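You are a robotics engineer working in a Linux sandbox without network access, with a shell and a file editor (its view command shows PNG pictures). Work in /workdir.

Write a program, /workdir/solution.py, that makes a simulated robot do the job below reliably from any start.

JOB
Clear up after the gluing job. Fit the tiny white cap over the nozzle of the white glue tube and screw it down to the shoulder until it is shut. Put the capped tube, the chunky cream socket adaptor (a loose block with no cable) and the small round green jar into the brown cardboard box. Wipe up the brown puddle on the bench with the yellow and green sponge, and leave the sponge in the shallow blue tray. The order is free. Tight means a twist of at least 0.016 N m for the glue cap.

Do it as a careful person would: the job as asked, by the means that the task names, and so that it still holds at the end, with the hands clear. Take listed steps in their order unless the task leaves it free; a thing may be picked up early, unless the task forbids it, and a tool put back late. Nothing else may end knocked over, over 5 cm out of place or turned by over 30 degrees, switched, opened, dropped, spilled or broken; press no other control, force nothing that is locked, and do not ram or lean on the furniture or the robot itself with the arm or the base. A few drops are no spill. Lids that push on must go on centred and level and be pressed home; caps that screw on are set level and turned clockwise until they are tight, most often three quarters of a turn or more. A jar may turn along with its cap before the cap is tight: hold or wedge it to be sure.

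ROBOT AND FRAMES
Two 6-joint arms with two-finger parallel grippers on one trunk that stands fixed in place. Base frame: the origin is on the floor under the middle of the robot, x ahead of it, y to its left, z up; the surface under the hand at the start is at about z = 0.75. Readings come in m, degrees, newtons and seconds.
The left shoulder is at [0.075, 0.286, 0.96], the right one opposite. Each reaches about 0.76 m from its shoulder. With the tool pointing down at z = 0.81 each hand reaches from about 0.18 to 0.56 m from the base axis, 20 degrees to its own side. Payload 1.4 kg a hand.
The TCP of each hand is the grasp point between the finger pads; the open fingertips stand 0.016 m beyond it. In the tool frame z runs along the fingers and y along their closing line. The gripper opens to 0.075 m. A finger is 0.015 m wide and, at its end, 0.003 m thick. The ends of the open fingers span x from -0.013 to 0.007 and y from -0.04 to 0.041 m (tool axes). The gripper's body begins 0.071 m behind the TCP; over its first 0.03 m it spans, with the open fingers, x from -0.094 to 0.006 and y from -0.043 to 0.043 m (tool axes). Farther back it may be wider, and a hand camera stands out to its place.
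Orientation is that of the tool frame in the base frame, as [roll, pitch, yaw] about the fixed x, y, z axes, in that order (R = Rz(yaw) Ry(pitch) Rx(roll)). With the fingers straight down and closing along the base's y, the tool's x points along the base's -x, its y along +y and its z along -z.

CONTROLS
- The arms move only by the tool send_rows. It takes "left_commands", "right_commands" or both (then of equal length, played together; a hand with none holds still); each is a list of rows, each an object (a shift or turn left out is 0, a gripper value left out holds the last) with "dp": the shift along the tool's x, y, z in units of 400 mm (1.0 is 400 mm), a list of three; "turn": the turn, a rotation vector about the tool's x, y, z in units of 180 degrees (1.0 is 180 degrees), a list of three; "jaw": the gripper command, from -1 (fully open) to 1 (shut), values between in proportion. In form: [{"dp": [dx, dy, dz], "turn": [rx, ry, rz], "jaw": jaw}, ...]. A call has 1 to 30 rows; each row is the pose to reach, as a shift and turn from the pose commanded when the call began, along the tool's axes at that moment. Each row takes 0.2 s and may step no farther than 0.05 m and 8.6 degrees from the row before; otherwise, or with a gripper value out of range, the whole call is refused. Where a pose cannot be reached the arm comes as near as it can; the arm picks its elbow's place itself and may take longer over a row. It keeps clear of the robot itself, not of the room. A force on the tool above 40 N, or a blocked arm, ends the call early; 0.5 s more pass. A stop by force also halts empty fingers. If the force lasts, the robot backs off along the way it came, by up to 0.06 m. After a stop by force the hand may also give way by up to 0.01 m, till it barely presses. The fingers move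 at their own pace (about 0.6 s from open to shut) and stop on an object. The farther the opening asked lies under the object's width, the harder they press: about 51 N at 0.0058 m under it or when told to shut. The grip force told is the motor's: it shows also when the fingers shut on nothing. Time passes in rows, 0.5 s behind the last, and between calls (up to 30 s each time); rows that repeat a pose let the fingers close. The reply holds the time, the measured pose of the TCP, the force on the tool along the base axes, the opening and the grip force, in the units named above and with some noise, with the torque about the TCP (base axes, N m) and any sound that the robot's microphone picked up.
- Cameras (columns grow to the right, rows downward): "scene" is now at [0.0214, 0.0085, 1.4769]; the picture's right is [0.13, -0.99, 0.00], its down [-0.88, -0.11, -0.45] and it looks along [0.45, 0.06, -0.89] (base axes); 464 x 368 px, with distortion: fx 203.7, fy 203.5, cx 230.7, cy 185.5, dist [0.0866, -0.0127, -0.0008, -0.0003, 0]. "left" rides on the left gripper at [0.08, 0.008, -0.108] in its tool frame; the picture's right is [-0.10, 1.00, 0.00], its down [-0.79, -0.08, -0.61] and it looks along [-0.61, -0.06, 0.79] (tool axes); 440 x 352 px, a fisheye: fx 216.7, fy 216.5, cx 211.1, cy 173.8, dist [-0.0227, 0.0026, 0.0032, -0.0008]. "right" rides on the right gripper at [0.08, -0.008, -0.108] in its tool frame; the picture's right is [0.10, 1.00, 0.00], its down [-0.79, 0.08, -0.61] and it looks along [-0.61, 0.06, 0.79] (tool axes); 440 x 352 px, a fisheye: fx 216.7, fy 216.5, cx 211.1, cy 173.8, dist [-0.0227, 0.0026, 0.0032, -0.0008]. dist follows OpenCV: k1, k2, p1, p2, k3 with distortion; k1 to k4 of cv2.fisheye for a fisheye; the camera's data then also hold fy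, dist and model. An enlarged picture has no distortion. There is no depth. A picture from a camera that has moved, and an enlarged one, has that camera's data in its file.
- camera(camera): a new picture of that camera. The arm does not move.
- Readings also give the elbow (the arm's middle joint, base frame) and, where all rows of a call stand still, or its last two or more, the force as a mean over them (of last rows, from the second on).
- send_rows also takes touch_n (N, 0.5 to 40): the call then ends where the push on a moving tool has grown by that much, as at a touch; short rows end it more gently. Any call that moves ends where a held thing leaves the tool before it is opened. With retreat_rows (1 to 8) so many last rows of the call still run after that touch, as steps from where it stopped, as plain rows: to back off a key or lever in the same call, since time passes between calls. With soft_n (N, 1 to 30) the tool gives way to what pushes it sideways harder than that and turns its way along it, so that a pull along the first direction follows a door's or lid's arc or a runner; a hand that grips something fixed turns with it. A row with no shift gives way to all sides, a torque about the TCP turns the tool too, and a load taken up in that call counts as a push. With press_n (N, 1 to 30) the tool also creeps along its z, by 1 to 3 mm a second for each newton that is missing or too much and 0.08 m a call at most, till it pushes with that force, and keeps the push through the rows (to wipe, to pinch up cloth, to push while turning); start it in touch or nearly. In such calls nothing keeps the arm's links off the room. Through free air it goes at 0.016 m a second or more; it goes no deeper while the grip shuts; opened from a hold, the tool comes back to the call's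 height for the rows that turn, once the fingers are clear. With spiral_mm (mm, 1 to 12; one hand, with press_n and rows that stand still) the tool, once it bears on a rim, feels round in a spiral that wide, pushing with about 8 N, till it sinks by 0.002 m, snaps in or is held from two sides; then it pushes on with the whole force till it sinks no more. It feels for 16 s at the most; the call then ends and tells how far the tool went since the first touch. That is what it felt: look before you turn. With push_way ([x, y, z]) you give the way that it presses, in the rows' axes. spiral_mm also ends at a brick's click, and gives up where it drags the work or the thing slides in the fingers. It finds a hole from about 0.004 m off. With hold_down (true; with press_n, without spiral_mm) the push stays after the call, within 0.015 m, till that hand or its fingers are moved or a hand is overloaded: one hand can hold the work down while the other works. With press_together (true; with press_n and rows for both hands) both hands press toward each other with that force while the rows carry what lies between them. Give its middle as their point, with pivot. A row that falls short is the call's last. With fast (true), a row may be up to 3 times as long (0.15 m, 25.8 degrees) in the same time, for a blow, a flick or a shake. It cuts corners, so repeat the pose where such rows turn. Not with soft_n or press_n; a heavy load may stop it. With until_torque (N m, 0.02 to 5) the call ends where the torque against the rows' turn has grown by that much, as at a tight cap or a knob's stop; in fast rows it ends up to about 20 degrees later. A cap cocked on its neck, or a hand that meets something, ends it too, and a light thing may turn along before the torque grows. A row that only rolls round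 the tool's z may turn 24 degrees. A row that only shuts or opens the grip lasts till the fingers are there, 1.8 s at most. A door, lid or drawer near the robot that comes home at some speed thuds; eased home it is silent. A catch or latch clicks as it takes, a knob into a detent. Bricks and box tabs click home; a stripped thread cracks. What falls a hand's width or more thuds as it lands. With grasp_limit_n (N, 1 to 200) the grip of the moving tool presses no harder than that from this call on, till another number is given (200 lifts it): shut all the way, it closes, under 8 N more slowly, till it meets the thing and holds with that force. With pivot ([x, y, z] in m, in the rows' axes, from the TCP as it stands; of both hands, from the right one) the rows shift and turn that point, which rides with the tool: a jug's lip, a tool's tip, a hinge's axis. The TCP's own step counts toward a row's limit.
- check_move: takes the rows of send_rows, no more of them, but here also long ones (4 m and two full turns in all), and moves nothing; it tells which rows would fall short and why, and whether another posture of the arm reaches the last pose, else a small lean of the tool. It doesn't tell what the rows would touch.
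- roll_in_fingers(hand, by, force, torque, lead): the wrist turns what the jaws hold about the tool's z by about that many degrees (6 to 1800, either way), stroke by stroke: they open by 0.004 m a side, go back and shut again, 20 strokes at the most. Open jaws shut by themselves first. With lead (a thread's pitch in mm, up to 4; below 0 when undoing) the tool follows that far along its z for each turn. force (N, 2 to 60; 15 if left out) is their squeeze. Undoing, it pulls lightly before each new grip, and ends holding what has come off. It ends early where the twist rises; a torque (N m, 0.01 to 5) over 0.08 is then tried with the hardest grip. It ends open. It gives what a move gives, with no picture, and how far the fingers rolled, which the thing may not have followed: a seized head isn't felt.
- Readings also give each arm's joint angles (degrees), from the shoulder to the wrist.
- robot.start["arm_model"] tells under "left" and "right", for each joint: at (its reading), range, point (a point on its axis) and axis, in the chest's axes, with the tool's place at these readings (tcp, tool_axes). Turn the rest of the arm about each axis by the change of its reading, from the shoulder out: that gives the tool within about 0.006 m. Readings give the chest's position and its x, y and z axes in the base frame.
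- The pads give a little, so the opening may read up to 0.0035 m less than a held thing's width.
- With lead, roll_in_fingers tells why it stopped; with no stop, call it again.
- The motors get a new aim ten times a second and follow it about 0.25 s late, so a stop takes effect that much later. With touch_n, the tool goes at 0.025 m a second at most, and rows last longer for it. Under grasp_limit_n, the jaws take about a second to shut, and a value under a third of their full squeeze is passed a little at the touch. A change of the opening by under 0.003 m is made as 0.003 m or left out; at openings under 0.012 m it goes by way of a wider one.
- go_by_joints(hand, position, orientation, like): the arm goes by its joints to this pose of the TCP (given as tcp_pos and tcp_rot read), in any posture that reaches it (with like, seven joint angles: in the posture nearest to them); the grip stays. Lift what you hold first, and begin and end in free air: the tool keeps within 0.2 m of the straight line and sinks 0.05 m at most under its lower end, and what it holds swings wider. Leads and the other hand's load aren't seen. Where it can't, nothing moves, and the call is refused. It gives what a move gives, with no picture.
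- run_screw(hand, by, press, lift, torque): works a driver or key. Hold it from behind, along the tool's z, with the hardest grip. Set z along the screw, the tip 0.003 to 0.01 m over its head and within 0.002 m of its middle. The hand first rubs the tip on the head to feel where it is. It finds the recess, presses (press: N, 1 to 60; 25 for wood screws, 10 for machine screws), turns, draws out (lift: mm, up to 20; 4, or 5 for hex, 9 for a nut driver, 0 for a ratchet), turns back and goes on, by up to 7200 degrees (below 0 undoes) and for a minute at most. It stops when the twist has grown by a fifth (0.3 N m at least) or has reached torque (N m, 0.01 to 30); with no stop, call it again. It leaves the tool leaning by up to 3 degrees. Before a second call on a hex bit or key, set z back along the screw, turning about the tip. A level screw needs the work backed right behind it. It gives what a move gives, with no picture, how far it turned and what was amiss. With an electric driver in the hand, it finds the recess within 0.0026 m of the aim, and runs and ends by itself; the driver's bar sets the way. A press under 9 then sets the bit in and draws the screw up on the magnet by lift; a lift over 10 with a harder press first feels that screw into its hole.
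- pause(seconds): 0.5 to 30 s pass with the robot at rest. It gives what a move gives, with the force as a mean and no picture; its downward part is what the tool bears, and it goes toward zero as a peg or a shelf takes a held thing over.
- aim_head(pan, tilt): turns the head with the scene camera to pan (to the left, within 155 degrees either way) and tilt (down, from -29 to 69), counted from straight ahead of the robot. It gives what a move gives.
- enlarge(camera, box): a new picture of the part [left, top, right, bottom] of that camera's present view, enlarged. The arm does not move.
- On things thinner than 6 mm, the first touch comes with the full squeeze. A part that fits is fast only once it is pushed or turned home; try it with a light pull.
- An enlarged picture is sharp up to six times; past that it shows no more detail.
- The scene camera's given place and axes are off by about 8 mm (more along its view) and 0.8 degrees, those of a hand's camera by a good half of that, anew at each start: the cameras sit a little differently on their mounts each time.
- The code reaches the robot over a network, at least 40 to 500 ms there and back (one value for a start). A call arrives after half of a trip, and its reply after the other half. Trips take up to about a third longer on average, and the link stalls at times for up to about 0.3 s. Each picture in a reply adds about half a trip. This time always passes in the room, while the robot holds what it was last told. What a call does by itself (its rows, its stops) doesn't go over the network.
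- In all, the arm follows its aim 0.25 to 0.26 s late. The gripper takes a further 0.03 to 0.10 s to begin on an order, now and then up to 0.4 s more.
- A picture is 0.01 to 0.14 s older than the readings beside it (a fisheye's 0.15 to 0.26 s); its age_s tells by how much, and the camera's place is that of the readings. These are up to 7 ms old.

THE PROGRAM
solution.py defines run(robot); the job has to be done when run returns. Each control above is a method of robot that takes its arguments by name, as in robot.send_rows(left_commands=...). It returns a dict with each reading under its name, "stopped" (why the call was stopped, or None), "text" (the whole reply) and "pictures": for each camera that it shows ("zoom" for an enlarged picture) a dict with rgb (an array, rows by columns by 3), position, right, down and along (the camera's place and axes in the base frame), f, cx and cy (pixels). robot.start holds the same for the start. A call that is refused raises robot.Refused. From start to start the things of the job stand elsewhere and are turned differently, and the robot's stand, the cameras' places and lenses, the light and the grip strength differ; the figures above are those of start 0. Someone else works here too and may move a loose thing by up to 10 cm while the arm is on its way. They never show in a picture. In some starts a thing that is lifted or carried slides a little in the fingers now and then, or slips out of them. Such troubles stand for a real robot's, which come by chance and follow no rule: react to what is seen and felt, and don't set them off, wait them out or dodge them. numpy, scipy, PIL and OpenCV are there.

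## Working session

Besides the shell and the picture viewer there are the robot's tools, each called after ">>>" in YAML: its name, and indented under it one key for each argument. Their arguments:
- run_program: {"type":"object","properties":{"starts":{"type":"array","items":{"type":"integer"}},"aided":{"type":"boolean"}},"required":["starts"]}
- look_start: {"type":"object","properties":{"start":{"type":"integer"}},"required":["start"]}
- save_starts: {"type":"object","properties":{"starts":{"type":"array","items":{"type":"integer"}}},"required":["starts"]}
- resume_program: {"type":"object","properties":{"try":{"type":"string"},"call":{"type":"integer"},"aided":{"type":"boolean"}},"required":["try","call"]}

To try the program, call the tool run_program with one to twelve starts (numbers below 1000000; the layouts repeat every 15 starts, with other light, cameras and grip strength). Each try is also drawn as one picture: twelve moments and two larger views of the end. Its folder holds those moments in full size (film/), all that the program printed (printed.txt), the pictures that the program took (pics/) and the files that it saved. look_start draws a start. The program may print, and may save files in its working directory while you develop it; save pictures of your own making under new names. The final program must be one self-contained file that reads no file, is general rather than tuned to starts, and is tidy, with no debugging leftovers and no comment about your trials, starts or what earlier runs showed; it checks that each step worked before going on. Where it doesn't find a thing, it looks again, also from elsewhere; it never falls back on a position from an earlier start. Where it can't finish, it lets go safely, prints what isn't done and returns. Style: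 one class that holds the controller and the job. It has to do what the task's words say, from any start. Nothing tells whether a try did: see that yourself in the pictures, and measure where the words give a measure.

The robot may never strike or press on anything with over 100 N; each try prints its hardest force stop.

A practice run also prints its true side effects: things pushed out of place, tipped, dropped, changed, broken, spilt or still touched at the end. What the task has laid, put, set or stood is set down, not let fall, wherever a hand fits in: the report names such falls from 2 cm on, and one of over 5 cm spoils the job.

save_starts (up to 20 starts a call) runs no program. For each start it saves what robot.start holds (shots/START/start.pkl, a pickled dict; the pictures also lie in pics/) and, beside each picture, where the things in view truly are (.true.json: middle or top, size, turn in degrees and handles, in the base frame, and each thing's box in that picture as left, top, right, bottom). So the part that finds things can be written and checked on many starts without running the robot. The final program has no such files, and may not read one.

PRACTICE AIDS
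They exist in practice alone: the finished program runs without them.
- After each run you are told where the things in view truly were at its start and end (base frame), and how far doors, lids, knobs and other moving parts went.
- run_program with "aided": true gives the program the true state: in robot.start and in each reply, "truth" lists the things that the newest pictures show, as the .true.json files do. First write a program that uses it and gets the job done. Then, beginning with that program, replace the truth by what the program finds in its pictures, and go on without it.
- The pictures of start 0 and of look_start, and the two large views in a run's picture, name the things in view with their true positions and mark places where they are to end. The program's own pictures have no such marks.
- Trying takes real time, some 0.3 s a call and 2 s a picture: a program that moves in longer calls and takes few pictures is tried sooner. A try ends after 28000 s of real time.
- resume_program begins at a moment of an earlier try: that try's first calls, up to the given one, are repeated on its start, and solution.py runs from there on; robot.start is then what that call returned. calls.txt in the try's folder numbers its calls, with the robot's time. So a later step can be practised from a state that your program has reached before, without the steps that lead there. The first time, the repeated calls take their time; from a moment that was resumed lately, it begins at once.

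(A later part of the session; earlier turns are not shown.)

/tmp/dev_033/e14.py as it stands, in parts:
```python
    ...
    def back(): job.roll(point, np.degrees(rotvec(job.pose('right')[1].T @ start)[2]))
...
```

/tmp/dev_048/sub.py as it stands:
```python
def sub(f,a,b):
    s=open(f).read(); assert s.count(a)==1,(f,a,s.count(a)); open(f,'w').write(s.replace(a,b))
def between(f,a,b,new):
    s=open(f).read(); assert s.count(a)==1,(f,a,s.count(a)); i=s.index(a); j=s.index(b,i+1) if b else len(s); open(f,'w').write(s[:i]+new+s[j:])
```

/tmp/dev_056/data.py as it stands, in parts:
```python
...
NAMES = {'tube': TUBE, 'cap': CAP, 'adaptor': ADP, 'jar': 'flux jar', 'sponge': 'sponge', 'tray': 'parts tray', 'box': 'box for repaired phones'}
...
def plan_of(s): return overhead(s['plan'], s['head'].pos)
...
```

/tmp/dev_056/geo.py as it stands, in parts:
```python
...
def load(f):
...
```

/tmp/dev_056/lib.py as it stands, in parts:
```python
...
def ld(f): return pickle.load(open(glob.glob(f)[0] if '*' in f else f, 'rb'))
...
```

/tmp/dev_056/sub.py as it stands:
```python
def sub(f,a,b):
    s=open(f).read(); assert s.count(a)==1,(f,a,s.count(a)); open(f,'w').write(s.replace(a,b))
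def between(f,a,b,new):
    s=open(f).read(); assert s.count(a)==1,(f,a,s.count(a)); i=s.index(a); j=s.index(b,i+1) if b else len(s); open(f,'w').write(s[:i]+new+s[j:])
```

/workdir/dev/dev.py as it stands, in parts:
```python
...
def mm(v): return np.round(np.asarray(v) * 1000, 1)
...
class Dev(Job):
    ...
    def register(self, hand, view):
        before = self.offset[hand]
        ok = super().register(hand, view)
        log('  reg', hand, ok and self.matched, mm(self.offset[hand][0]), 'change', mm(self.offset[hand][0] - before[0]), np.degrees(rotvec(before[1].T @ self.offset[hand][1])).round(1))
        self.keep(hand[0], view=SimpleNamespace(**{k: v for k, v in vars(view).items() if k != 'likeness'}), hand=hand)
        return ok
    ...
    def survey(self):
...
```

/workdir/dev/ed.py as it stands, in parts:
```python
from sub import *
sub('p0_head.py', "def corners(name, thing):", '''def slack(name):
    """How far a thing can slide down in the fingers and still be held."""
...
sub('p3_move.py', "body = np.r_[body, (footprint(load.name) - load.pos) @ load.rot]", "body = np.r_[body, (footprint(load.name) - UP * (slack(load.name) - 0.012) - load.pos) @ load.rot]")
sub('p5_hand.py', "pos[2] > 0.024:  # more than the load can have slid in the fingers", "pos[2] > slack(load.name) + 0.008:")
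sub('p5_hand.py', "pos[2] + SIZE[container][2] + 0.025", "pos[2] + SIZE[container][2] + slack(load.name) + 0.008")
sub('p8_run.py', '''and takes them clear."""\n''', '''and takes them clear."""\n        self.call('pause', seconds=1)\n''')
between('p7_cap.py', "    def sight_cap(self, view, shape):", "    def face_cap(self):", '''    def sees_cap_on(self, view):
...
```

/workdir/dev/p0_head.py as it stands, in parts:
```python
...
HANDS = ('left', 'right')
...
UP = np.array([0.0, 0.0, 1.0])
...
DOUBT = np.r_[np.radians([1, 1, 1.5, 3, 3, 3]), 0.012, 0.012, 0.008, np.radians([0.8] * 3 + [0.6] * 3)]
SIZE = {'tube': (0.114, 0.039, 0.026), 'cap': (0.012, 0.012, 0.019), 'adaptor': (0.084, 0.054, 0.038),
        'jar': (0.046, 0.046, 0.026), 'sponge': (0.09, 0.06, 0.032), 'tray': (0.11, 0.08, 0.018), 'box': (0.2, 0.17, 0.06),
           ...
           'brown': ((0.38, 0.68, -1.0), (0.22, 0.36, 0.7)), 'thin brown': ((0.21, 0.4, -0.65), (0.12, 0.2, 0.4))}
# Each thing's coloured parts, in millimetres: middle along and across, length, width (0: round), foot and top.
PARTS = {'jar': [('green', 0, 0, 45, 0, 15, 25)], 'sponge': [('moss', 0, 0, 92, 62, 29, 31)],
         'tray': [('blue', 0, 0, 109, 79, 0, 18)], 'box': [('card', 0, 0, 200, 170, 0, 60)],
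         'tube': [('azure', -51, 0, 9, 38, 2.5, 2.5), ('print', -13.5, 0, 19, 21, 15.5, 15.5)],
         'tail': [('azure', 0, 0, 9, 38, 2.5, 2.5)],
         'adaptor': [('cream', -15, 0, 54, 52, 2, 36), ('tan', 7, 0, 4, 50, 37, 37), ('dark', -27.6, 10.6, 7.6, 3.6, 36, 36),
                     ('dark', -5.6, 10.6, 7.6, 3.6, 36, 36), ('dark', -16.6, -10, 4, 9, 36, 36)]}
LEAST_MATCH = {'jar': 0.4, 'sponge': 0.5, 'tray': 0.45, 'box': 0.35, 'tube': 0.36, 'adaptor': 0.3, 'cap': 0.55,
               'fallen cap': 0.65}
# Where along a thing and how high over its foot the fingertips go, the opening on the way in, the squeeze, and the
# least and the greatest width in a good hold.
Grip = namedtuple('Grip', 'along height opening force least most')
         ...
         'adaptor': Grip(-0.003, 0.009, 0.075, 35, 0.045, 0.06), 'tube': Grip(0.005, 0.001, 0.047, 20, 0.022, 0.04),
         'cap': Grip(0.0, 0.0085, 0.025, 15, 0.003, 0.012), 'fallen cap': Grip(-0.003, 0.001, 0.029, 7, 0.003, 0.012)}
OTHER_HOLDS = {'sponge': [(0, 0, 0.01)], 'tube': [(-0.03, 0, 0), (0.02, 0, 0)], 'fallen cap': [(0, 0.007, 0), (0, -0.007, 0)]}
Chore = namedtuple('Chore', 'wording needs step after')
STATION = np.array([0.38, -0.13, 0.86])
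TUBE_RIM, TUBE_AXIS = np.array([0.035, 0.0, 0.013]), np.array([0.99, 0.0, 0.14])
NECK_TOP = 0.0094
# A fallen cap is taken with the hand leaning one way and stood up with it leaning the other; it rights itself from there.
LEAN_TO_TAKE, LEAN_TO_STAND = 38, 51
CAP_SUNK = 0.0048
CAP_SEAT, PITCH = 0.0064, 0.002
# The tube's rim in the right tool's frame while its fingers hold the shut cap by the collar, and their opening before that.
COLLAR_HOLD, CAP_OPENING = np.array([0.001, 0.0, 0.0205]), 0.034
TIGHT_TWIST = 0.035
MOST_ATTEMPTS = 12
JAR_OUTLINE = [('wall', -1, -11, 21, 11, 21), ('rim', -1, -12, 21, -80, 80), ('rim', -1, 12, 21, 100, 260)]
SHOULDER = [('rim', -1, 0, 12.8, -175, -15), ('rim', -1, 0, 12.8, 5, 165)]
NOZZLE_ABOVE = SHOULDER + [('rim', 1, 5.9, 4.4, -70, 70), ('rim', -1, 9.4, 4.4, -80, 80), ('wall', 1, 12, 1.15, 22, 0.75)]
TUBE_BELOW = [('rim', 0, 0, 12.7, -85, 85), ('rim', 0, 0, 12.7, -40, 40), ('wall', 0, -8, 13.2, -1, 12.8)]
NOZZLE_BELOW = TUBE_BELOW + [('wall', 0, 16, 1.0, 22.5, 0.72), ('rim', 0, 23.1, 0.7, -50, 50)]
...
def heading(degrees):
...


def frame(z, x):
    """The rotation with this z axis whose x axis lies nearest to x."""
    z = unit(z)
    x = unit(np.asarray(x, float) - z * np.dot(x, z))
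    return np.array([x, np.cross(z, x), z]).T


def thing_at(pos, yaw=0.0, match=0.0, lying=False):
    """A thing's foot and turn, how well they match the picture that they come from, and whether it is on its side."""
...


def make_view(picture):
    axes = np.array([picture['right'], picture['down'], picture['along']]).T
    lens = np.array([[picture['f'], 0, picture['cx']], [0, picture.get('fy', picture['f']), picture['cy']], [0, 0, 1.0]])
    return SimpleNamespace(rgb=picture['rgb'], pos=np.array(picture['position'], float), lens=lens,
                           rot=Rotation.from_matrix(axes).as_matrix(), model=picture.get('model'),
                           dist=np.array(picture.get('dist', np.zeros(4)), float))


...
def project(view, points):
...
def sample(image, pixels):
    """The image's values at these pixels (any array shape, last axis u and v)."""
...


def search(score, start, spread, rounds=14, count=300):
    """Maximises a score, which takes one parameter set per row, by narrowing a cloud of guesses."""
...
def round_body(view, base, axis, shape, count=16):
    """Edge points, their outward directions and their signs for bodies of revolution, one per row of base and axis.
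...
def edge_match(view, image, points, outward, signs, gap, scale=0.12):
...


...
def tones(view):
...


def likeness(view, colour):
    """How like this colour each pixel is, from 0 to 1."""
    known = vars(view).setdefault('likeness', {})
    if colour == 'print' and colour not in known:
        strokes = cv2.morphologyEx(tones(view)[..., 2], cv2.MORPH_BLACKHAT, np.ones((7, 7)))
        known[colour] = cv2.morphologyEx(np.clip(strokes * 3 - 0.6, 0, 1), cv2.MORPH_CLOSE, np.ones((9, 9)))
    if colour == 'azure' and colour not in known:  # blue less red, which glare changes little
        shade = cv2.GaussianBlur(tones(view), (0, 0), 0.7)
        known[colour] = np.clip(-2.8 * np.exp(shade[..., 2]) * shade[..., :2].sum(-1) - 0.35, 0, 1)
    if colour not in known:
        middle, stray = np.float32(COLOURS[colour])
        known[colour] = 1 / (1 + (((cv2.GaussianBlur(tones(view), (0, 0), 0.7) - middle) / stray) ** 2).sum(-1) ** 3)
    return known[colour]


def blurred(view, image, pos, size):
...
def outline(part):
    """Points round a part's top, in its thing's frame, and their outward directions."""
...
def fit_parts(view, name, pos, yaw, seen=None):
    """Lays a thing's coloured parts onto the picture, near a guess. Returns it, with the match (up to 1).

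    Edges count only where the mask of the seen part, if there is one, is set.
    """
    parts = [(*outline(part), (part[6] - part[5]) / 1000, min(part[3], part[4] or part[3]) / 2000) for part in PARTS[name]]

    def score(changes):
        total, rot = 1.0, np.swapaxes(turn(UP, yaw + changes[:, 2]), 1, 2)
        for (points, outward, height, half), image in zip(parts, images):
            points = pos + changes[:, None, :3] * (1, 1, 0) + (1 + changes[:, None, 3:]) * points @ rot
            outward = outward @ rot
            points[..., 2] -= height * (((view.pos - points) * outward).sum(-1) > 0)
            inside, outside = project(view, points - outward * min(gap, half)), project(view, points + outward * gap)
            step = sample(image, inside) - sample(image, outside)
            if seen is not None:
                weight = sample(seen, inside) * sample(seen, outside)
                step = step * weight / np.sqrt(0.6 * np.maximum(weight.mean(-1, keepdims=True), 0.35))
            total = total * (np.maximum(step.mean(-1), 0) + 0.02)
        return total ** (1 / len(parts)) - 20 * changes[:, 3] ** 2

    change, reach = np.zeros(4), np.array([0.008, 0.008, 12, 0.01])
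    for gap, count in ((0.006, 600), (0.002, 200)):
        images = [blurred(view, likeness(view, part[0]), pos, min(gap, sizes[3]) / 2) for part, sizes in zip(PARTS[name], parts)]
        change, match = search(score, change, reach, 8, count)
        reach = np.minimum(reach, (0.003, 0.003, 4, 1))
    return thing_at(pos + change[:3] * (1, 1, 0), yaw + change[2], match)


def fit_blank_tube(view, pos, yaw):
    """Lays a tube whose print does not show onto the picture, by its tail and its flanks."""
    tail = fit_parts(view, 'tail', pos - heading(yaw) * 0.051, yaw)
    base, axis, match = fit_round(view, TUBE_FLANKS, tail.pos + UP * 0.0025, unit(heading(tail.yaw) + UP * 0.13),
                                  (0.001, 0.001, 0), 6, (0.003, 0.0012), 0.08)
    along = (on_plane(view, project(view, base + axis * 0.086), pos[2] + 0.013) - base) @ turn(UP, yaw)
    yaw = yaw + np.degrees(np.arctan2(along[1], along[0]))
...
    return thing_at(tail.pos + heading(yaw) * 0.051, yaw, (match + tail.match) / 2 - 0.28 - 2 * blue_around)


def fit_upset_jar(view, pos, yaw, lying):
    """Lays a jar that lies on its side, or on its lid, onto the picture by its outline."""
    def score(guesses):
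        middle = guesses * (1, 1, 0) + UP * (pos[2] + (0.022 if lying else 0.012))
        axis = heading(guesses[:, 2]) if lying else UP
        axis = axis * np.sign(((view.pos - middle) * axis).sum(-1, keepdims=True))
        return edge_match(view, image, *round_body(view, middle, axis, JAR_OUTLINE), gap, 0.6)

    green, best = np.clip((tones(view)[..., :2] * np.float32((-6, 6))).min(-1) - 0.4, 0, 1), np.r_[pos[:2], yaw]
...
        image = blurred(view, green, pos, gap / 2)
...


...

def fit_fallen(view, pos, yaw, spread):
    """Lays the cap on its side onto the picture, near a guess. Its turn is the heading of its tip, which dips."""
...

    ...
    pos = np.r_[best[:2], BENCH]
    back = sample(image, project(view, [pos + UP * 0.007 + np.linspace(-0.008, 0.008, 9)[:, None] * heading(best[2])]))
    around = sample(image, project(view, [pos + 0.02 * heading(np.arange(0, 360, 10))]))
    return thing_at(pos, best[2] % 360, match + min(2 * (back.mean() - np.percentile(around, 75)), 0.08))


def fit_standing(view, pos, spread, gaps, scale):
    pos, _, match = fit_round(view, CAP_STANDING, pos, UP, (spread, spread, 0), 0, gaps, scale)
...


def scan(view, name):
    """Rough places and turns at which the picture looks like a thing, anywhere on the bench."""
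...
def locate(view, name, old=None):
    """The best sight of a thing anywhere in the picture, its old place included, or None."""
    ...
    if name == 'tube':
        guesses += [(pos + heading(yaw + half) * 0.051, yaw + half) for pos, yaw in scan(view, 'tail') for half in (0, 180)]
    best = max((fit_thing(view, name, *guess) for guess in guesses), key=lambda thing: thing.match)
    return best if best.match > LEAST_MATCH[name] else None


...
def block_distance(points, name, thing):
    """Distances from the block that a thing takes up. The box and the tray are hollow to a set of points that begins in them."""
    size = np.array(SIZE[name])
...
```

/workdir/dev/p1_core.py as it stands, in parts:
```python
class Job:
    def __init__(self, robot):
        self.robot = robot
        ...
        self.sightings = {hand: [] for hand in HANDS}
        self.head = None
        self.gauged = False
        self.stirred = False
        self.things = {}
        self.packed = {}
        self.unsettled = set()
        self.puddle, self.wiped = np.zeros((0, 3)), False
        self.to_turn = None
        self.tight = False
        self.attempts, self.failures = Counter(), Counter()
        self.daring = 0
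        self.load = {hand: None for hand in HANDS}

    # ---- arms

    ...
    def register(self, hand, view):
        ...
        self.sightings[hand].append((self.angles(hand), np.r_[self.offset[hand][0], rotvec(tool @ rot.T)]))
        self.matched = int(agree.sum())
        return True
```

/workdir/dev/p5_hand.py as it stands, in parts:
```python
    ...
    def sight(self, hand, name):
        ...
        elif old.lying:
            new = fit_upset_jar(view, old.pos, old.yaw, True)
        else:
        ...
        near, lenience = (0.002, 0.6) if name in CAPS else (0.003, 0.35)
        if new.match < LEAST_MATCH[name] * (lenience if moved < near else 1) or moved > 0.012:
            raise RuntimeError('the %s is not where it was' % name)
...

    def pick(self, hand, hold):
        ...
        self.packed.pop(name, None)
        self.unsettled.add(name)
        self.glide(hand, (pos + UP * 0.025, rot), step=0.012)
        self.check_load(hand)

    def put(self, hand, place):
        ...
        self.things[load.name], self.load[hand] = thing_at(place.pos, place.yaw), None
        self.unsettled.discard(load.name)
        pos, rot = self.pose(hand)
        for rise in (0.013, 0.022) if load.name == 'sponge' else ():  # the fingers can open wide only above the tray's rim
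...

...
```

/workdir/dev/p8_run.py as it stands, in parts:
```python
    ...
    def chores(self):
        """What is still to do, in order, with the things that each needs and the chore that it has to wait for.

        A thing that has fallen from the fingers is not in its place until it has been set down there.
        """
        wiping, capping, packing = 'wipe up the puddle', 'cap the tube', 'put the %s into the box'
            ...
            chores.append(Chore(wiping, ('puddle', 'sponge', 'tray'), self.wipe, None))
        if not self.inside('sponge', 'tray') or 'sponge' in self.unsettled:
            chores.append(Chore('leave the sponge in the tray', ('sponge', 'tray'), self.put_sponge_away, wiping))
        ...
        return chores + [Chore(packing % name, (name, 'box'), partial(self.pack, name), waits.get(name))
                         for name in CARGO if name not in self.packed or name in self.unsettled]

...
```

```bash
cd /workdir/dev; python3 - <<'E'
from sub import *
sub('p1_core.py',"        self.unsettled = set()\n","")
sub('p5_hand.py',"        self.unsettled.add(name)\n","")
sub('p5_hand.py',"        self.unsettled.discard(load.name)\n","")
sub('p8_run.py'," or 'sponge' in self.unsettled","")
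sub('p8_run.py'," or name in self.unsettled","")
sub('p8_run.py',""" has to wait for.

        A thing that has fallen from the fingers is not in its place until it has been set down there.
        \"\"\"""",' has to wait for."""')
E
cat > /tmp/v11.py <<'E'
import sys; sys.path.insert(0,'/workdir/dev')
from data import *
ims=[]
for d in sorted(glob.glob('/workdir/runs/057_*')):
    last=None
    for f in sorted(glob.glob(d+'/k*.pkl')):
        s=ld(f); t=s['truth'].get(NAMES['jar']); j=s['things'].get('jar')
        if not t or not j: continue
        head='survey' in f
        if head:
            if t['centre']==last or t['centre'][1]>0.2: continue
            last=t['centre']; v=plan_of(s)
        else:
            if s['load'][s['hand']] or np.linalg.norm((s['pose'][s['hand']][0]-j.pos)[:2])>0.02 or t['tilt']<40: continue
            v=s['view']
        a,b,c=fit_parts(v,'jar',j.pos,j.yaw),fit_upset_jar(v,j.pos,j.yaw,False),fit_upset_jar(v,j.pos,j.yaw,True)
        print(f[18:-4],'t',t['tilt'],'lid %.2f vert %.2f lying %.2f'%(a.match,b.match,c.match), round(c.yaw-t['yaw']-90)%180 if t['tilt']>40 else '', np.int32(mm(a.pos-c.pos)[:2]))
E
python3 /tmp/v11.py
```

```text
start1/k009_survey t 0 lid 0.87 vert 0.54 lying 0.50  [4 0]
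start1/k153_survey t 85 lid 0.35 vert 0.48 lying 0.60 5 [-2  3]
start1/k157_l t 85 lid 0.37 vert 0.29 lying 0.55 179 [-6  3]
start1/k160_l t 85 lid 0.45 vert 0.26 lying 0.58 0 [-3  1]
start1/k179_survey t 0 lid 0.87 vert 0.56 lying 0.52  [4 1]
start1/k256_survey t 85 lid 0.64 vert 0.54 lying 0.56 15 [-1  0]
start1/k260_l t 85 lid 0.22 vert 0.29 lying 0.61 18 [ 8 -8]
start1/k263_l t 85 lid 0.20 vert 0.31 lying 0.59 21 [  8 -11]
start1/k278_survey t 85 lid 0.64 vert 0.54 lying 0.57 17 [-1  0]
start1/k282_l t 85 lid 0.19 vert 0.32 lying 0.52 14 [11 -9]
start1/k285_l t 85 lid 0.19 vert 0.31 lying 0.61 19 [  6 -14]
start1/k299_survey t 85 lid 0.57 vert 0.52 lying 0.56 20 [-1  0]
start1/k303_l t 85 lid 0.44 vert 0.36 lying 0.49 19 [-3  1]
start1/k306_l t 85 lid 0.55 vert 0.27 lying 0.56 17 [0 1]
start3/k009_survey t 0 lid 0.88 vert 0.56 lying 0.51  [4 0]
start3/k154_survey t 0 lid 0.84 vert 0.54 lying 0.49  [4 0]
start3/k178_survey t 0 lid 0.85 vert 0.54 lying 0.48  [4 0]
start3/k203_survey t 0 lid 0.72 vert 0.54 lying 0.56  [3 0]
start3/k230_survey t 0 lid 0.88 vert 0.54 lying 0.48  [4 0]
start3/k255_survey t 0 lid 0.87 vert 0.53 lying 0.48  [3 0]
start4/k009_survey t 0 lid 0.88 vert 0.58 lying 0.54  [4 0]
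start4/k190_survey t 0 lid 0.65 vert 0.46 lying 0.59  [1 0]
start4/k215_survey t 0 lid 0.77 vert 0.60 lying 0.52  [3 0]
start4/k269_l t 85 lid 0.36 vert 0.38 lying 0.58 175 [9 1]
start4/k272_l t 85 lid 0.26 vert 0.23 lying 0.59 171 [15  1]
start6/k009_survey t 0 lid 0.88 vert 0.58 lying 0.54  [4 0]
start6/k215_survey t 0 lid 0.87 vert 0.58 lying 0.54  [4 1]
start6/k265_survey t 0 lid 0.84 vert 0.58 lying 0.55  [4 1]
start7/k009_survey t 0 lid 0.87 vert 0.56 lying 0.52  [4 0]
start7/k182_survey t 0 lid 0.86 vert 0.58 lying 0.55  [4 0]
start7/k209_survey t 0 lid 0.87 vert 0.59 lying 0.56  [4 0]
start8/k009_survey t 0 lid 0.85 vert 0.62 lying 0.59  [4 0]
start8/k191_survey t 85 lid 0.55 vert 0.56 lying 0.61 179 [0 0]
start8/k195_l t 85 lid 0.23 vert 0.37 lying 0.52 177 [-4  2]
start8/k198_l t 85 lid 0.31 vert 0.41 lying 0.58 4 [0 2]
start8/k211_survey t 85 lid 0.44 vert 0.44 lying 0.61 2 [0 0]
start8/k271_l t 85 lid 0.66 vert 0.21 lying 0.60 0 [1 0]
start8/k274_l t 85 lid 0.42 vert 0.17 lying 0.57 177 [-1  0]
start8/k291_survey t 85 lid 0.19 vert 0.27 lying 0.62 1 [11 -5]
start8/k295_l t 85 lid 0.50 vert 0.35 lying 0.65 6 [ 0 -1]
start8/k298_l t 85 lid 0.25 vert 0.31 lying 0.65 7 [  1 -12]
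start8/k315_survey t 85 lid 0.20 vert 0.32 lying 0.61 5 [ 5 -4]
start8/k319_l t 85 lid 0.37 vert 0.31 lying 0.61 6 [  9 -14]
start8/k322_l t 85 lid 0.05 vert 0.28 lying 0.61 1 [-1  2]
```

```bash
cd /workdir/dev; python3 - <<'E'
from sub import *
between('p0_head.py','def fit_upset_jar(','def fit_fallen(','''def fit_upset_jar(view, pos, yaw):
    """Lays a jar that lies on its side or on its lid onto the picture, by its outline."""
    def score(guesses):
        middle = guesses * (1, 1, 0) + UP * (pos[2] + (0.022 if lying else 0.012))
        axis = heading(guesses[:, 2]) if lying else UP
        axis = axis * np.sign(((view.pos - middle) * axis).sum(-1, keepdims=True))
        return edge_match(view, image, *round_body(view, middle, axis, JAR_OUTLINE), gap, 0.6)

    green, fits = np.clip((tones(view)[..., :2] * np.float32((-6, 6))).min(-1) - 0.4, 0, 1), []
    for lying in (False, True):
        best = np.r_[pos[:2], yaw]
        for gap, spread, count in ((0.005, (0.01, 0.01, 60), 600), (0.0025, (0.002, 0.002, 8), 150)):
            image = blurred(view, green, pos, gap / 2)
            best, match = search(score, best, spread, 8, count)
        fits.append(thing_at(np.r_[best[:2], pos[2]], yaw + (best[2] - yaw + 90) % 180 - 90, match - 0.25, lying))
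    return max(fits, key=by_match)


def fit_thing(view, name, pos, yaw):
    """Lays a thing onto the picture by its parts or, where those fit poorly, as one that has turned over."""
    thing, other_way = fit_parts(view, name, pos, yaw), {'tube': fit_blank_tube, 'jar': fit_upset_jar}.get(name)
    return max(thing, other_way(view, pos, yaw), key=by_match) if other_way and thing.match < 0.42 else thing


''')
sub('p0_head.py',"""for guess in guesses), key=lambda thing: thing.match)
""","""for guess in guesses), key=by_match)
    if name == 'jar' and best.match < 0.7:  # on its side, with the lid toward the camera, it looks much as if it stood
        best = fit_upset_jar(view, best.pos, best.yaw)
""")
sub('p0_head.py',"def make_view(",'''def by_match(thing):
    return thing.match


def make_view(''')
sub('p5_hand.py',"new = fit_upset_jar(view, old.pos, old.yaw, True)","new = fit_upset_jar(view, old.pos, old.yaw)")
E
cat > /tmp/v12.py <<'E'
import sys; sys.path.insert(0,'/workdir/dev')
from data import *
for d in sorted(glob.glob('/workdir/runs/057_start[1478]'))+['/workdir/runs/056_start9','/workdir/runs/056_start12']:
    last=None; out=[]
    for f in sorted(glob.glob(d+'/k*survey.pkl'))[2:]:
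        s=ld(f); t=s['truth'].get(NAMES['jar'])
        if not t or t['centre']==last: continue
        last=t['centre']; j=locate(plan_of(s),'jar'); out.append('t%d:%s'%(t['tilt'],j and '%s%.2f'%('L'*j.lying,j.match)))
    print(d[-12:],*out)
E
python3 /tmp/v12.py; grep -E "sight jar|SETB|PICK left jar" /workdir/runs/057_start7/log.txt | tail -9 | cut -c1-150
```

```text
s/057_start1 t0:0.87 t85:L0.60 t0:0.87 t85:L0.56 t85:L0.57 t85:L0.56 t85:L0.56
s/057_start4 t0:0.87 t0:L0.59 t0:0.77 t85:L0.63 t85:L0.64
s/057_start7 t0:0.87 t0:0.86 t0:0.87 t0:0.55 t0:0.55 t0:0.55
s/057_start8 t0:0.87 t85:L0.61 t85:L0.61 t85:L0.62 t85:L0.61 t85:L0.64
s/056_start9 t0:0.86 t85:L0.63
/056_start12 t0:0.88 t85:L0.44
SETBACK #298 ['attempt', 'pack', 'pick', 'pick', 'sight', 'sight'] the jar is not where it was
PICK left jar cost 5.1 z [-0.32 -0.43 -0.85] x [ 0.39  0.75 -0.53] [ 3.4  4.4 25.2]
  sight jar [-9.9 -2.7  0. ] -85.1 q0.61
SETBACK #314 ['attempt', 'pack', 'pick', 'pick', 'sight', 'sight'] the jar is not where it was
PICK left jar cost 5.4 z [ 0.37 -0.39 -0.85] x [-0.67  0.52 -0.53] [-3.7  4.1 25.2]
SETBACK #327 ['attempt', 'pack', 'pick', 'pick', 'sight', 'sight'] the jar is not where it was
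PICK left jar cost 7.5 z [ 0.37 -0.39 -0.85] x [-0.67  0.52 -0.53] [-3.7  4.1 25.2]
  sight jar [-10.3  -2.8   0. ] -7.5 q0.60
  sight jar [-4.7  4.5  0. ] 17.5 q0.51
```

```bash
cd /workdir/dev; python3 - <<'E'
from sub import *
sub('p5_hand.py',"""        if new.match < LEAST_MATCH[name] * (lenience if moved < near else 1) or moved > 0.012:""","""        if new.match < LEAST_MATCH[name] * (lenience if moved < near else 1 if moved < 0.012 else 1.25) or moved > 0.022:""")
E
cat p[0-8]_*.py > /tmp/all.py; python3 - <<'E'
import re,ast
s=open('/tmp/all.py').read(); t=ast.parse(s)
names=[n.name for n in ast.walk(t) if isinstance(n,ast.FunctionDef)]+[x.id for n in t.body if isinstance(n,ast.Assign) for tt in n.targets for x in ast.walk(tt) if isinstance(x,ast.Name)]
print('unused',[n for n in names if len(re.findall(r'\b'+n+r'\b',s))<2])
attrs=set(re.findall(r'self\.(\w+)',s)); print('attr once',[a for a in attrs if len(re.findall(r'self\.'+a+r'\b',s))<2 and 'def '+a not in s])
init=s[s.index('def __init__'):s.index('# ---- arms')]; print('not in init',[a for a in attrs if 'self.'+a not in init and 'def '+a not in s])
print('colours',[(c,len(re.findall("'"+c+"'",s))) for c in ('green','moss','blue','card','cream','black','dark','tan','brown')])
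print(sum(len(l)>120 for l in s.split('\n')), max(map(len,s.split('\n'))), len(s.split('\n')))
E
grep -nE '^.{121,}$' p[0-8]_*.py | cut -c1-12 | cut -d: -f1 | uniq -c; python3 -m pyflakes /tmp/all.py 2>&1 | head; python3 -c "import black" 2>&1; python3 -c "import autopep8" 2>&1
```

```text
unused ['__init__', 'run']
attr once ['matched']
not in init ['boldness', 'link', 'nozzle', 'landmarks', 'descriptors', 'to_tall', 'matched', 'cap']
colours [('green', 2), ('moss', 3), ('blue', 3), ('card', 3), ('cream', 2), ('black', 3), ('dark', 4), ('tan', 2), ('brown', 2)]
44 150 1538
     13 p0_head.py
      3 p1_core.py
      6 p2_fing.py
      2 p3_move.py
      4 p4_plan.py
      4 p5_hand.py
      2 p6_wipe.py
      9 p7_cap.py
      1 p8_run.py
python3.13: No module named pyflakes
Traceback (most recent call last):
  File "<string>", line 1, in <module>
    import black
ModuleNotFoundError: No module named 'black'
Traceback (most recent call last):
  File "<string>", line 1, in <module>
    import autopep8
ModuleNotFoundError: No module named 'autopep8'
```

```bash
cd /workdir/dev; python3 - <<'E'
from sub import *
f='p0_head.py'
between(f,"SIZE = {","# Each thing's coloured",'''SIZE = {'tube': (0.114, 0.039, 0.026), 'cap': (0.012, 0.012, 0.019), 'fallen cap': (0.024, 0.012, 0.012),
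        'adaptor': (0.084, 0.054, 0.038), 'jar': (0.046, 0.046, 0.026), 'sponge': (0.09, 0.06, 0.032),
        'tray': (0.11, 0.08, 0.018), 'box': (0.2, 0.17, 0.06), 'tail': (0.009, 0.038, 0.005),
        'upright': (0.15, 0.05, 0.16)}
# Log colours against the bench's white (red less green, green less blue, brightness), and how far each may stray.
COLOURS = {'green': ((-0.65, 0.8, -0.5), (0.33, 0.38, 0.7)), 'moss': ((-0.48, 0.31, -0.95), (0.24, 0.2, 0.6)),
           'blue': ((-0.46, -0.36, -0.7), (0.33, 0.22, 1.1)), 'card': ((0.19, 0.34, -0.75), (0.11, 0.17, 0.9)),
           'cream': ((0.035, 0.16, -0.15), (0.08, 0.11, 1.0)), 'tan': ((0.14, 0.36, -0.45), (0.1, 0.17, 0.6)),
           'black': ((0.0, 0.0, -2.2), (0.3, 0.3, 1.3)), 'dark': ((0.05, 0.1, -1.8), (0.5, 0.6, 1.3)),
           'brown': ((0.38, 0.68, -1.0), (0.22, 0.36, 0.7)), 'thin brown': ((0.21, 0.4, -0.65), (0.12, 0.2, 0.4))}
''')
between(f,"         'adaptor': [('cream'","# Where along",'''         'adaptor': [('cream', -15, 0, 54, 52, 2, 36), ('tan', 7, 0, 4, 50, 37, 37), ('dark', -16.6, -10, 4, 9, 36, 36),
                     ('dark', -27.6, 10.6, 7.6, 3.6, 36, 36), ('dark', -5.6, 10.6, 7.6, 3.6, 36, 36)]}
LEAST_MATCH = {'jar': 0.4, 'sponge': 0.5, 'tray': 0.45, 'box': 0.35, 'tube': 0.36, 'adaptor': 0.3, 'cap': 0.55,
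               'fallen cap': 0.65}
''')
between(f,"         'cap': Grip(","CAP_SUNK =",'''         'cap': Grip(0.0, 0.0085, 0.025, 15, 0.003, 0.012), 'fallen cap': Grip(-0.003, 0.001, 0.029, 7, 0.003, 0.012)}
# Shifts from the usual hold, for where that is hemmed in or out of reach.
OTHER_HOLDS = {'sponge': [(0, 0, 0.01)], 'tube': [(-0.03, 0, 0), (0.02, 0, 0)],
               'fallen cap': [(0, 0.007, 0), (0, -0.007, 0)]}
Chore = namedtuple('Chore', 'wording needs step after')
MOST_ATTEMPTS = 12

# Capping: where the left hand holds the tube up, and the rim of the tube's shoulder and its axis as it lies.
STATION = np.array([0.38, -0.13, 0.86])
TUBE_RIM, TUBE_AXIS = np.array([0.035, 0.0, 0.013]), np.array([0.99, 0.0, 0.14])
# A fallen cap is taken with the hand leaning one way and stood up with it leaning the other way.
LEAN_TO_TAKE, LEAN_TO_STAND = 38, 51
''')
between(f,"CAP_SUNK =","JAR_OUTLINE =",'''# The neck's top and the seated cap's mouth over the rim, the standing cap's mouth under its foot, the thread's pitch.
NECK_TOP, CAP_SEAT, CAP_SUNK, PITCH = 0.0094, 0.0064, 0.0048, 0.002
# The rim in the right tool's frame while its fingers hold the shut cap by the collar, and their opening before that.
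COLLAR_HOLD, CAP_OPENING = np.array([0.001, 0.0, 0.0205]), 0.034
TIGHT_TWIST = 0.035

# Edges of round things as the cameras see them; round_body tells how to read these.
''')
sub(f,"NOZZLE_ABOVE = SHOULDER + [('rim', 1, 5.9, 4.4, -70, 70), ('rim', -1, 9.4, 4.4, -80, 80), ('wall', 1, 12, 1.15, 22, 0.75)]","NOZZLE_ABOVE = SHOULDER + [('rim', 1, 5.9, 4.4, -70, 70), ('rim', -1, 9.4, 4.4, -80, 80),\n                           ('wall', 1, 12, 1.15, 22, 0.75)]")
sub(f,"    lens = np.array([[picture['f'], 0, picture['cx']], [0, picture.get('fy', picture['f']), picture['cy']], [0, 0, 1.0]])","    lens = np.array([[picture['f'], 0, picture['cx']], [0, picture.get('fy', picture['f']), picture['cy']], [0, 0, 1]])")
sub(f,"""        known[colour] = 1 / (1 + (((cv2.GaussianBlur(tones(view), (0, 0), 0.7) - middle) / stray) ** 2).sum(-1) ** 3)""","""        known[colour] = 1 / (1 + (((cv2.GaussianBlur(tones(view), (0, 0), 0.7) - middle) / stray) ** 2).sum(-1) ** 3)""")
sub(f,"""    parts = [(*outline(part), (part[6] - part[5]) / 1000, min(part[3], part[4] or part[3]) / 2000) for part in PARTS[name]]
""","""    parts = [(*outline(part), (part[6] - part[5]) / 1000, min(part[3], part[4] or part[3]) / 2000)
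             for part in PARTS[name]]
""")
sub(f,"""        images = [blurred(view, likeness(view, part[0]), pos, min(gap, sizes[3]) / 2) for part, sizes in zip(PARTS[name], parts)]
""","""        images = [blurred(view, likeness(view, part[0]), pos, min(gap, sizes[3]) / 2)
                  for part, sizes in zip(PARTS[name], parts)]
""")
sub(f,"""    blue_around = sample(likeness(view, 'azure'), project(view, [tail.pos + 0.028 * heading(np.arange(0, 360, 5))])).mean()
""","""    blue_around = likeness_at(view, 'azure', tail.pos + 0.028 * heading(np.arange(0, 360, 5))).mean()
""".replace("likeness_at(view, 'azure', tail.pos + 0.028 * heading(np.arange(0, 360, 5))).mean()","sample(likeness(view, 'azure'), project(view, [ring(tail.pos, 0.028)])).mean()"))
sub(f,"def frame(z, x):",'''def ring(middle, radius):
    return middle + radius * heading(np.arange(0, 360, 10))


def frame(z, x):''')
between(f,"    back = sample(image, project(view, [pos + UP * 0.007","def fit_standing",'''    back = sample(image, project(view, [pos + UP * 0.007 + np.linspace(-0.008, 0.008, 9)[:, None] * heading(best[2])]))
    paler = back.mean() - np.percentile(sample(image, project(view, [ring(pos, 0.02)])), 75)
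    return thing_at(pos, best[2] % 360, match + min(2 * paler, 0.08))


''')
sub(f,"""        guesses += [(pos + heading(yaw + half) * 0.051, yaw + half) for pos, yaw in scan(view, 'tail') for half in (0, 180)]""","""        guesses += [(pos + heading(way) * 0.051, way) for pos, yaw in scan(view, 'tail') for way in (yaw, yaw + 180)]""")
sub(f,'''    """Distances from the block that a thing takes up. The box and the tray are hollow to a set of points that begins in them."""''','''    """Distances from the block that a thing takes up. Box and tray are hollow to a point set that begins in them."""''')
f='p1_core.py'
sub(f,"""        self.head = None
        self.gauged = False
        self.stirred = False
        self.things = {}
        self.packed = {}
        self.puddle, self.wiped = np.zeros((0, 3)), False
        self.to_turn = None
        self.tight = False
        self.attempts, self.failures = Counter(), Counter()
        self.daring = 0
        self.load = {hand: None for hand in HANDS}
""","""        self.stirred = False
        self.load = {hand: None for hand in HANDS}
        # The head's picture, the top view made from it, and what is drawn from that.
        self.head = self.plan = self.room = self.to_tall = self.landmarks = self.descriptors = self.boldness = None
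        self.gauged = False
        self.things, self.packed = {}, {}
        self.puddle, self.wiped = np.zeros((0, 3)), False
        # Point and axis of the tube and of the cap in their hands, and how the right hand's idea of the tube differs.
        self.nozzle = self.cap = self.link = None
        self.to_turn, self.tight = None, False
        self.attempts, self.failures, self.daring = Counter(), Counter(), 0
""")
sub(f,"        self.matched = int(agree.sum())\n","")
sub('dev.py',"ok and self.matched","ok")
E
grep -nE '^.{121,}$' p[0-8]_*.py | cut -d: -f1,2,3- | sed 's/^\(p[0-9]\)_[a-z]*.py/\1/'
```

```text
p1:126:        """Sends a hand along a list of (position, rotation, jaw), given as readings. Tells whether a torque ended it."""
p1:175:        near = np.flatnonzero(((self.landmarks > points.min(0) - 0.04) & (self.landmarks < points.max(0) + 0.04)).all(1))
p1:196:        if np.linalg.norm(change[:3]) > 0.055 or np.linalg.norm(change[3:]) > 0.2 or np.median(np.abs(misfit(change))) > 1.5:
p2:17:            shift, quality = search(lambda s: np.tanh(contrast(view, image, points - s[:, None], outward, gap) / 0.6).mean(1),
p2:30:            tile, seen = top_view(self.head_zoom([(x, y, BENCH) for x in (AREA[0] + 0.04, AREA[1]) for y in edges[index:index + 2]]))
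p2:42:        dark[np.maximum(likeness(self.plan, 'card'), likeness(self.plan, 'moss')) + likeness(self.plan, 'blue') > 0.3] = 0
p2:43:        self.to_tall = cv2.distanceTransform(1 - cv2.morphologyEx(dark, cv2.MORPH_OPEN, np.ones((31, 31))), cv2.DIST_L2, 3) * PIXEL
p2:55:            tray = fit_parts(self.plan, 'tray', sponge.pos, sponge.yaw, 1 - np.float32(covered(self.plan, {'sponge': sponge})))
p2:127:        """Finds where the hand's camera sits, by the fingertips against a free part of the bench that is rich in marks."""
p3:10:            path += [(origin + (pos - origin) * part, rotation(spin * part) @ axes, jaw) for part in np.arange(1, count + 1) / count]
p3:40:            self.play(hand, self.spaced(self.command[hand], [(*self.led(hand, angles, change, 0.001), self.jaw[hand])], 0.048))
p4:40:        pos = (GRIPS[name].along, 0, 0) + shifts[shift] - rot @ PAD * (1, 1, 0) + UP * (GRIPS[name].height - lowest)[:, None]
p4:51:            cost += 10 * sample(cv2.dilate(likeness(self.plan, 'black'), np.ones((3, 3))), project(self.plan, tips + UP * 0.004)).mean(1)
p4:70:        """All pairs of these positions and turns at which a thing fits, with their outlines and a cost for tight ones."""
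p4:90:        local = np.array([(x, y, 0.003) for x in np.linspace(-0.063, 0.063, 15) for y in np.linspace(-0.048, 0.048, 13)])
p5:24:        if new.match < LEAST_MATCH[name] * (lenience if moved < near else 1 if moved < 0.012 else 1.25) or moved > 0.022:
p5:64:        self.load[hand] = SimpleNamespace(name=name, pos=local - closing * ((local - hold.pos) @ closing), rot=level.T @ rot,
p5:82:        for rise in (0.013, 0.022) if load.name == 'sponge' else ():  # the fingers can open wide only above the tray's rim
p5:103:        cv2.fillConvexPoly(hidden, cv2.convexHull(np.int32(project(view, (block[:, None] + block) / 2)).reshape(-1, 2)), 1)
p6:11:        loop = ((low + high)[:, None] / 2 + reach[:, None] * [(-1, -1, 0), (-1, 1, 0), (1, 1, 0), (1, -1, 0)]) @ np.swapaxes(level, 1, 2)
p6:13:        cost = self.strain('right', *carried(loop, np.repeat(yaws[:, None], 4, 1), hold.pos, hold.rot), 0.05, ('sponge',), 0.03)
p7:23:        spots = STATION + np.array([(x, y, 0) for x in np.linspace(-0.04, 0.06, 6) for y in np.linspace(-0.06, 0.04, 6)])
p7:24:        rots = np.array([turn(np.cross(UP, out), 12) @ frame(out, -UP) for out in (spots - self.arm['left'].points[0]) * (1, 1, 0)])
p7:26:        cost = self.strain('left', spots, rots, 0.04, ('tube',), 0) + (np.maximum(0.03 - self.clearance(tail, ('tube',)), 0) / 0.01) ** 3
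p7:55:            self.link = self.fit_held(above, SHOULDER, base, axis, 0.009, 0.009, 0, (0.002, 0.0007), 0.5)[0] - base, np.zeros(3)
p7:58:        rim, upward = self.fit_held(above, NOZZLE_ABOVE if bare else SHOULDER, base + self.link[0], unit(axis + self.link[1]),
p7:70:            mouth, cap_axis = self.fit_held(above, CAP_HELD, mouth, cap_axis, 0.0008, 0.0002, (0.4, 1.5), (0.0005, 0.0003), 0.3)
p7:74:            seen = self.fit_held(below, CAP_MOUTH, guess, unit(cap_axis - self.link[1]), 0.002, 0.0001, 1, (0.001, 0.0003), 0.4)[0]
p7:163:        self.load['right'] = SimpleNamespace(name='cap', pos=tilt @ (load.pos - foot), rot=tilt @ load.rot, home=load.home)
p7:172:        if not all(self.within_reach(hand, name, True) for hand, name in zip(HANDS, ('tube', 'cap')) if name in self.things):
p8:48:                self.find_cap(overhead(image, view.pos), cv2.erode(np.uint8(seen), np.ones((41, 41))) * (self.room > 0.006))
```

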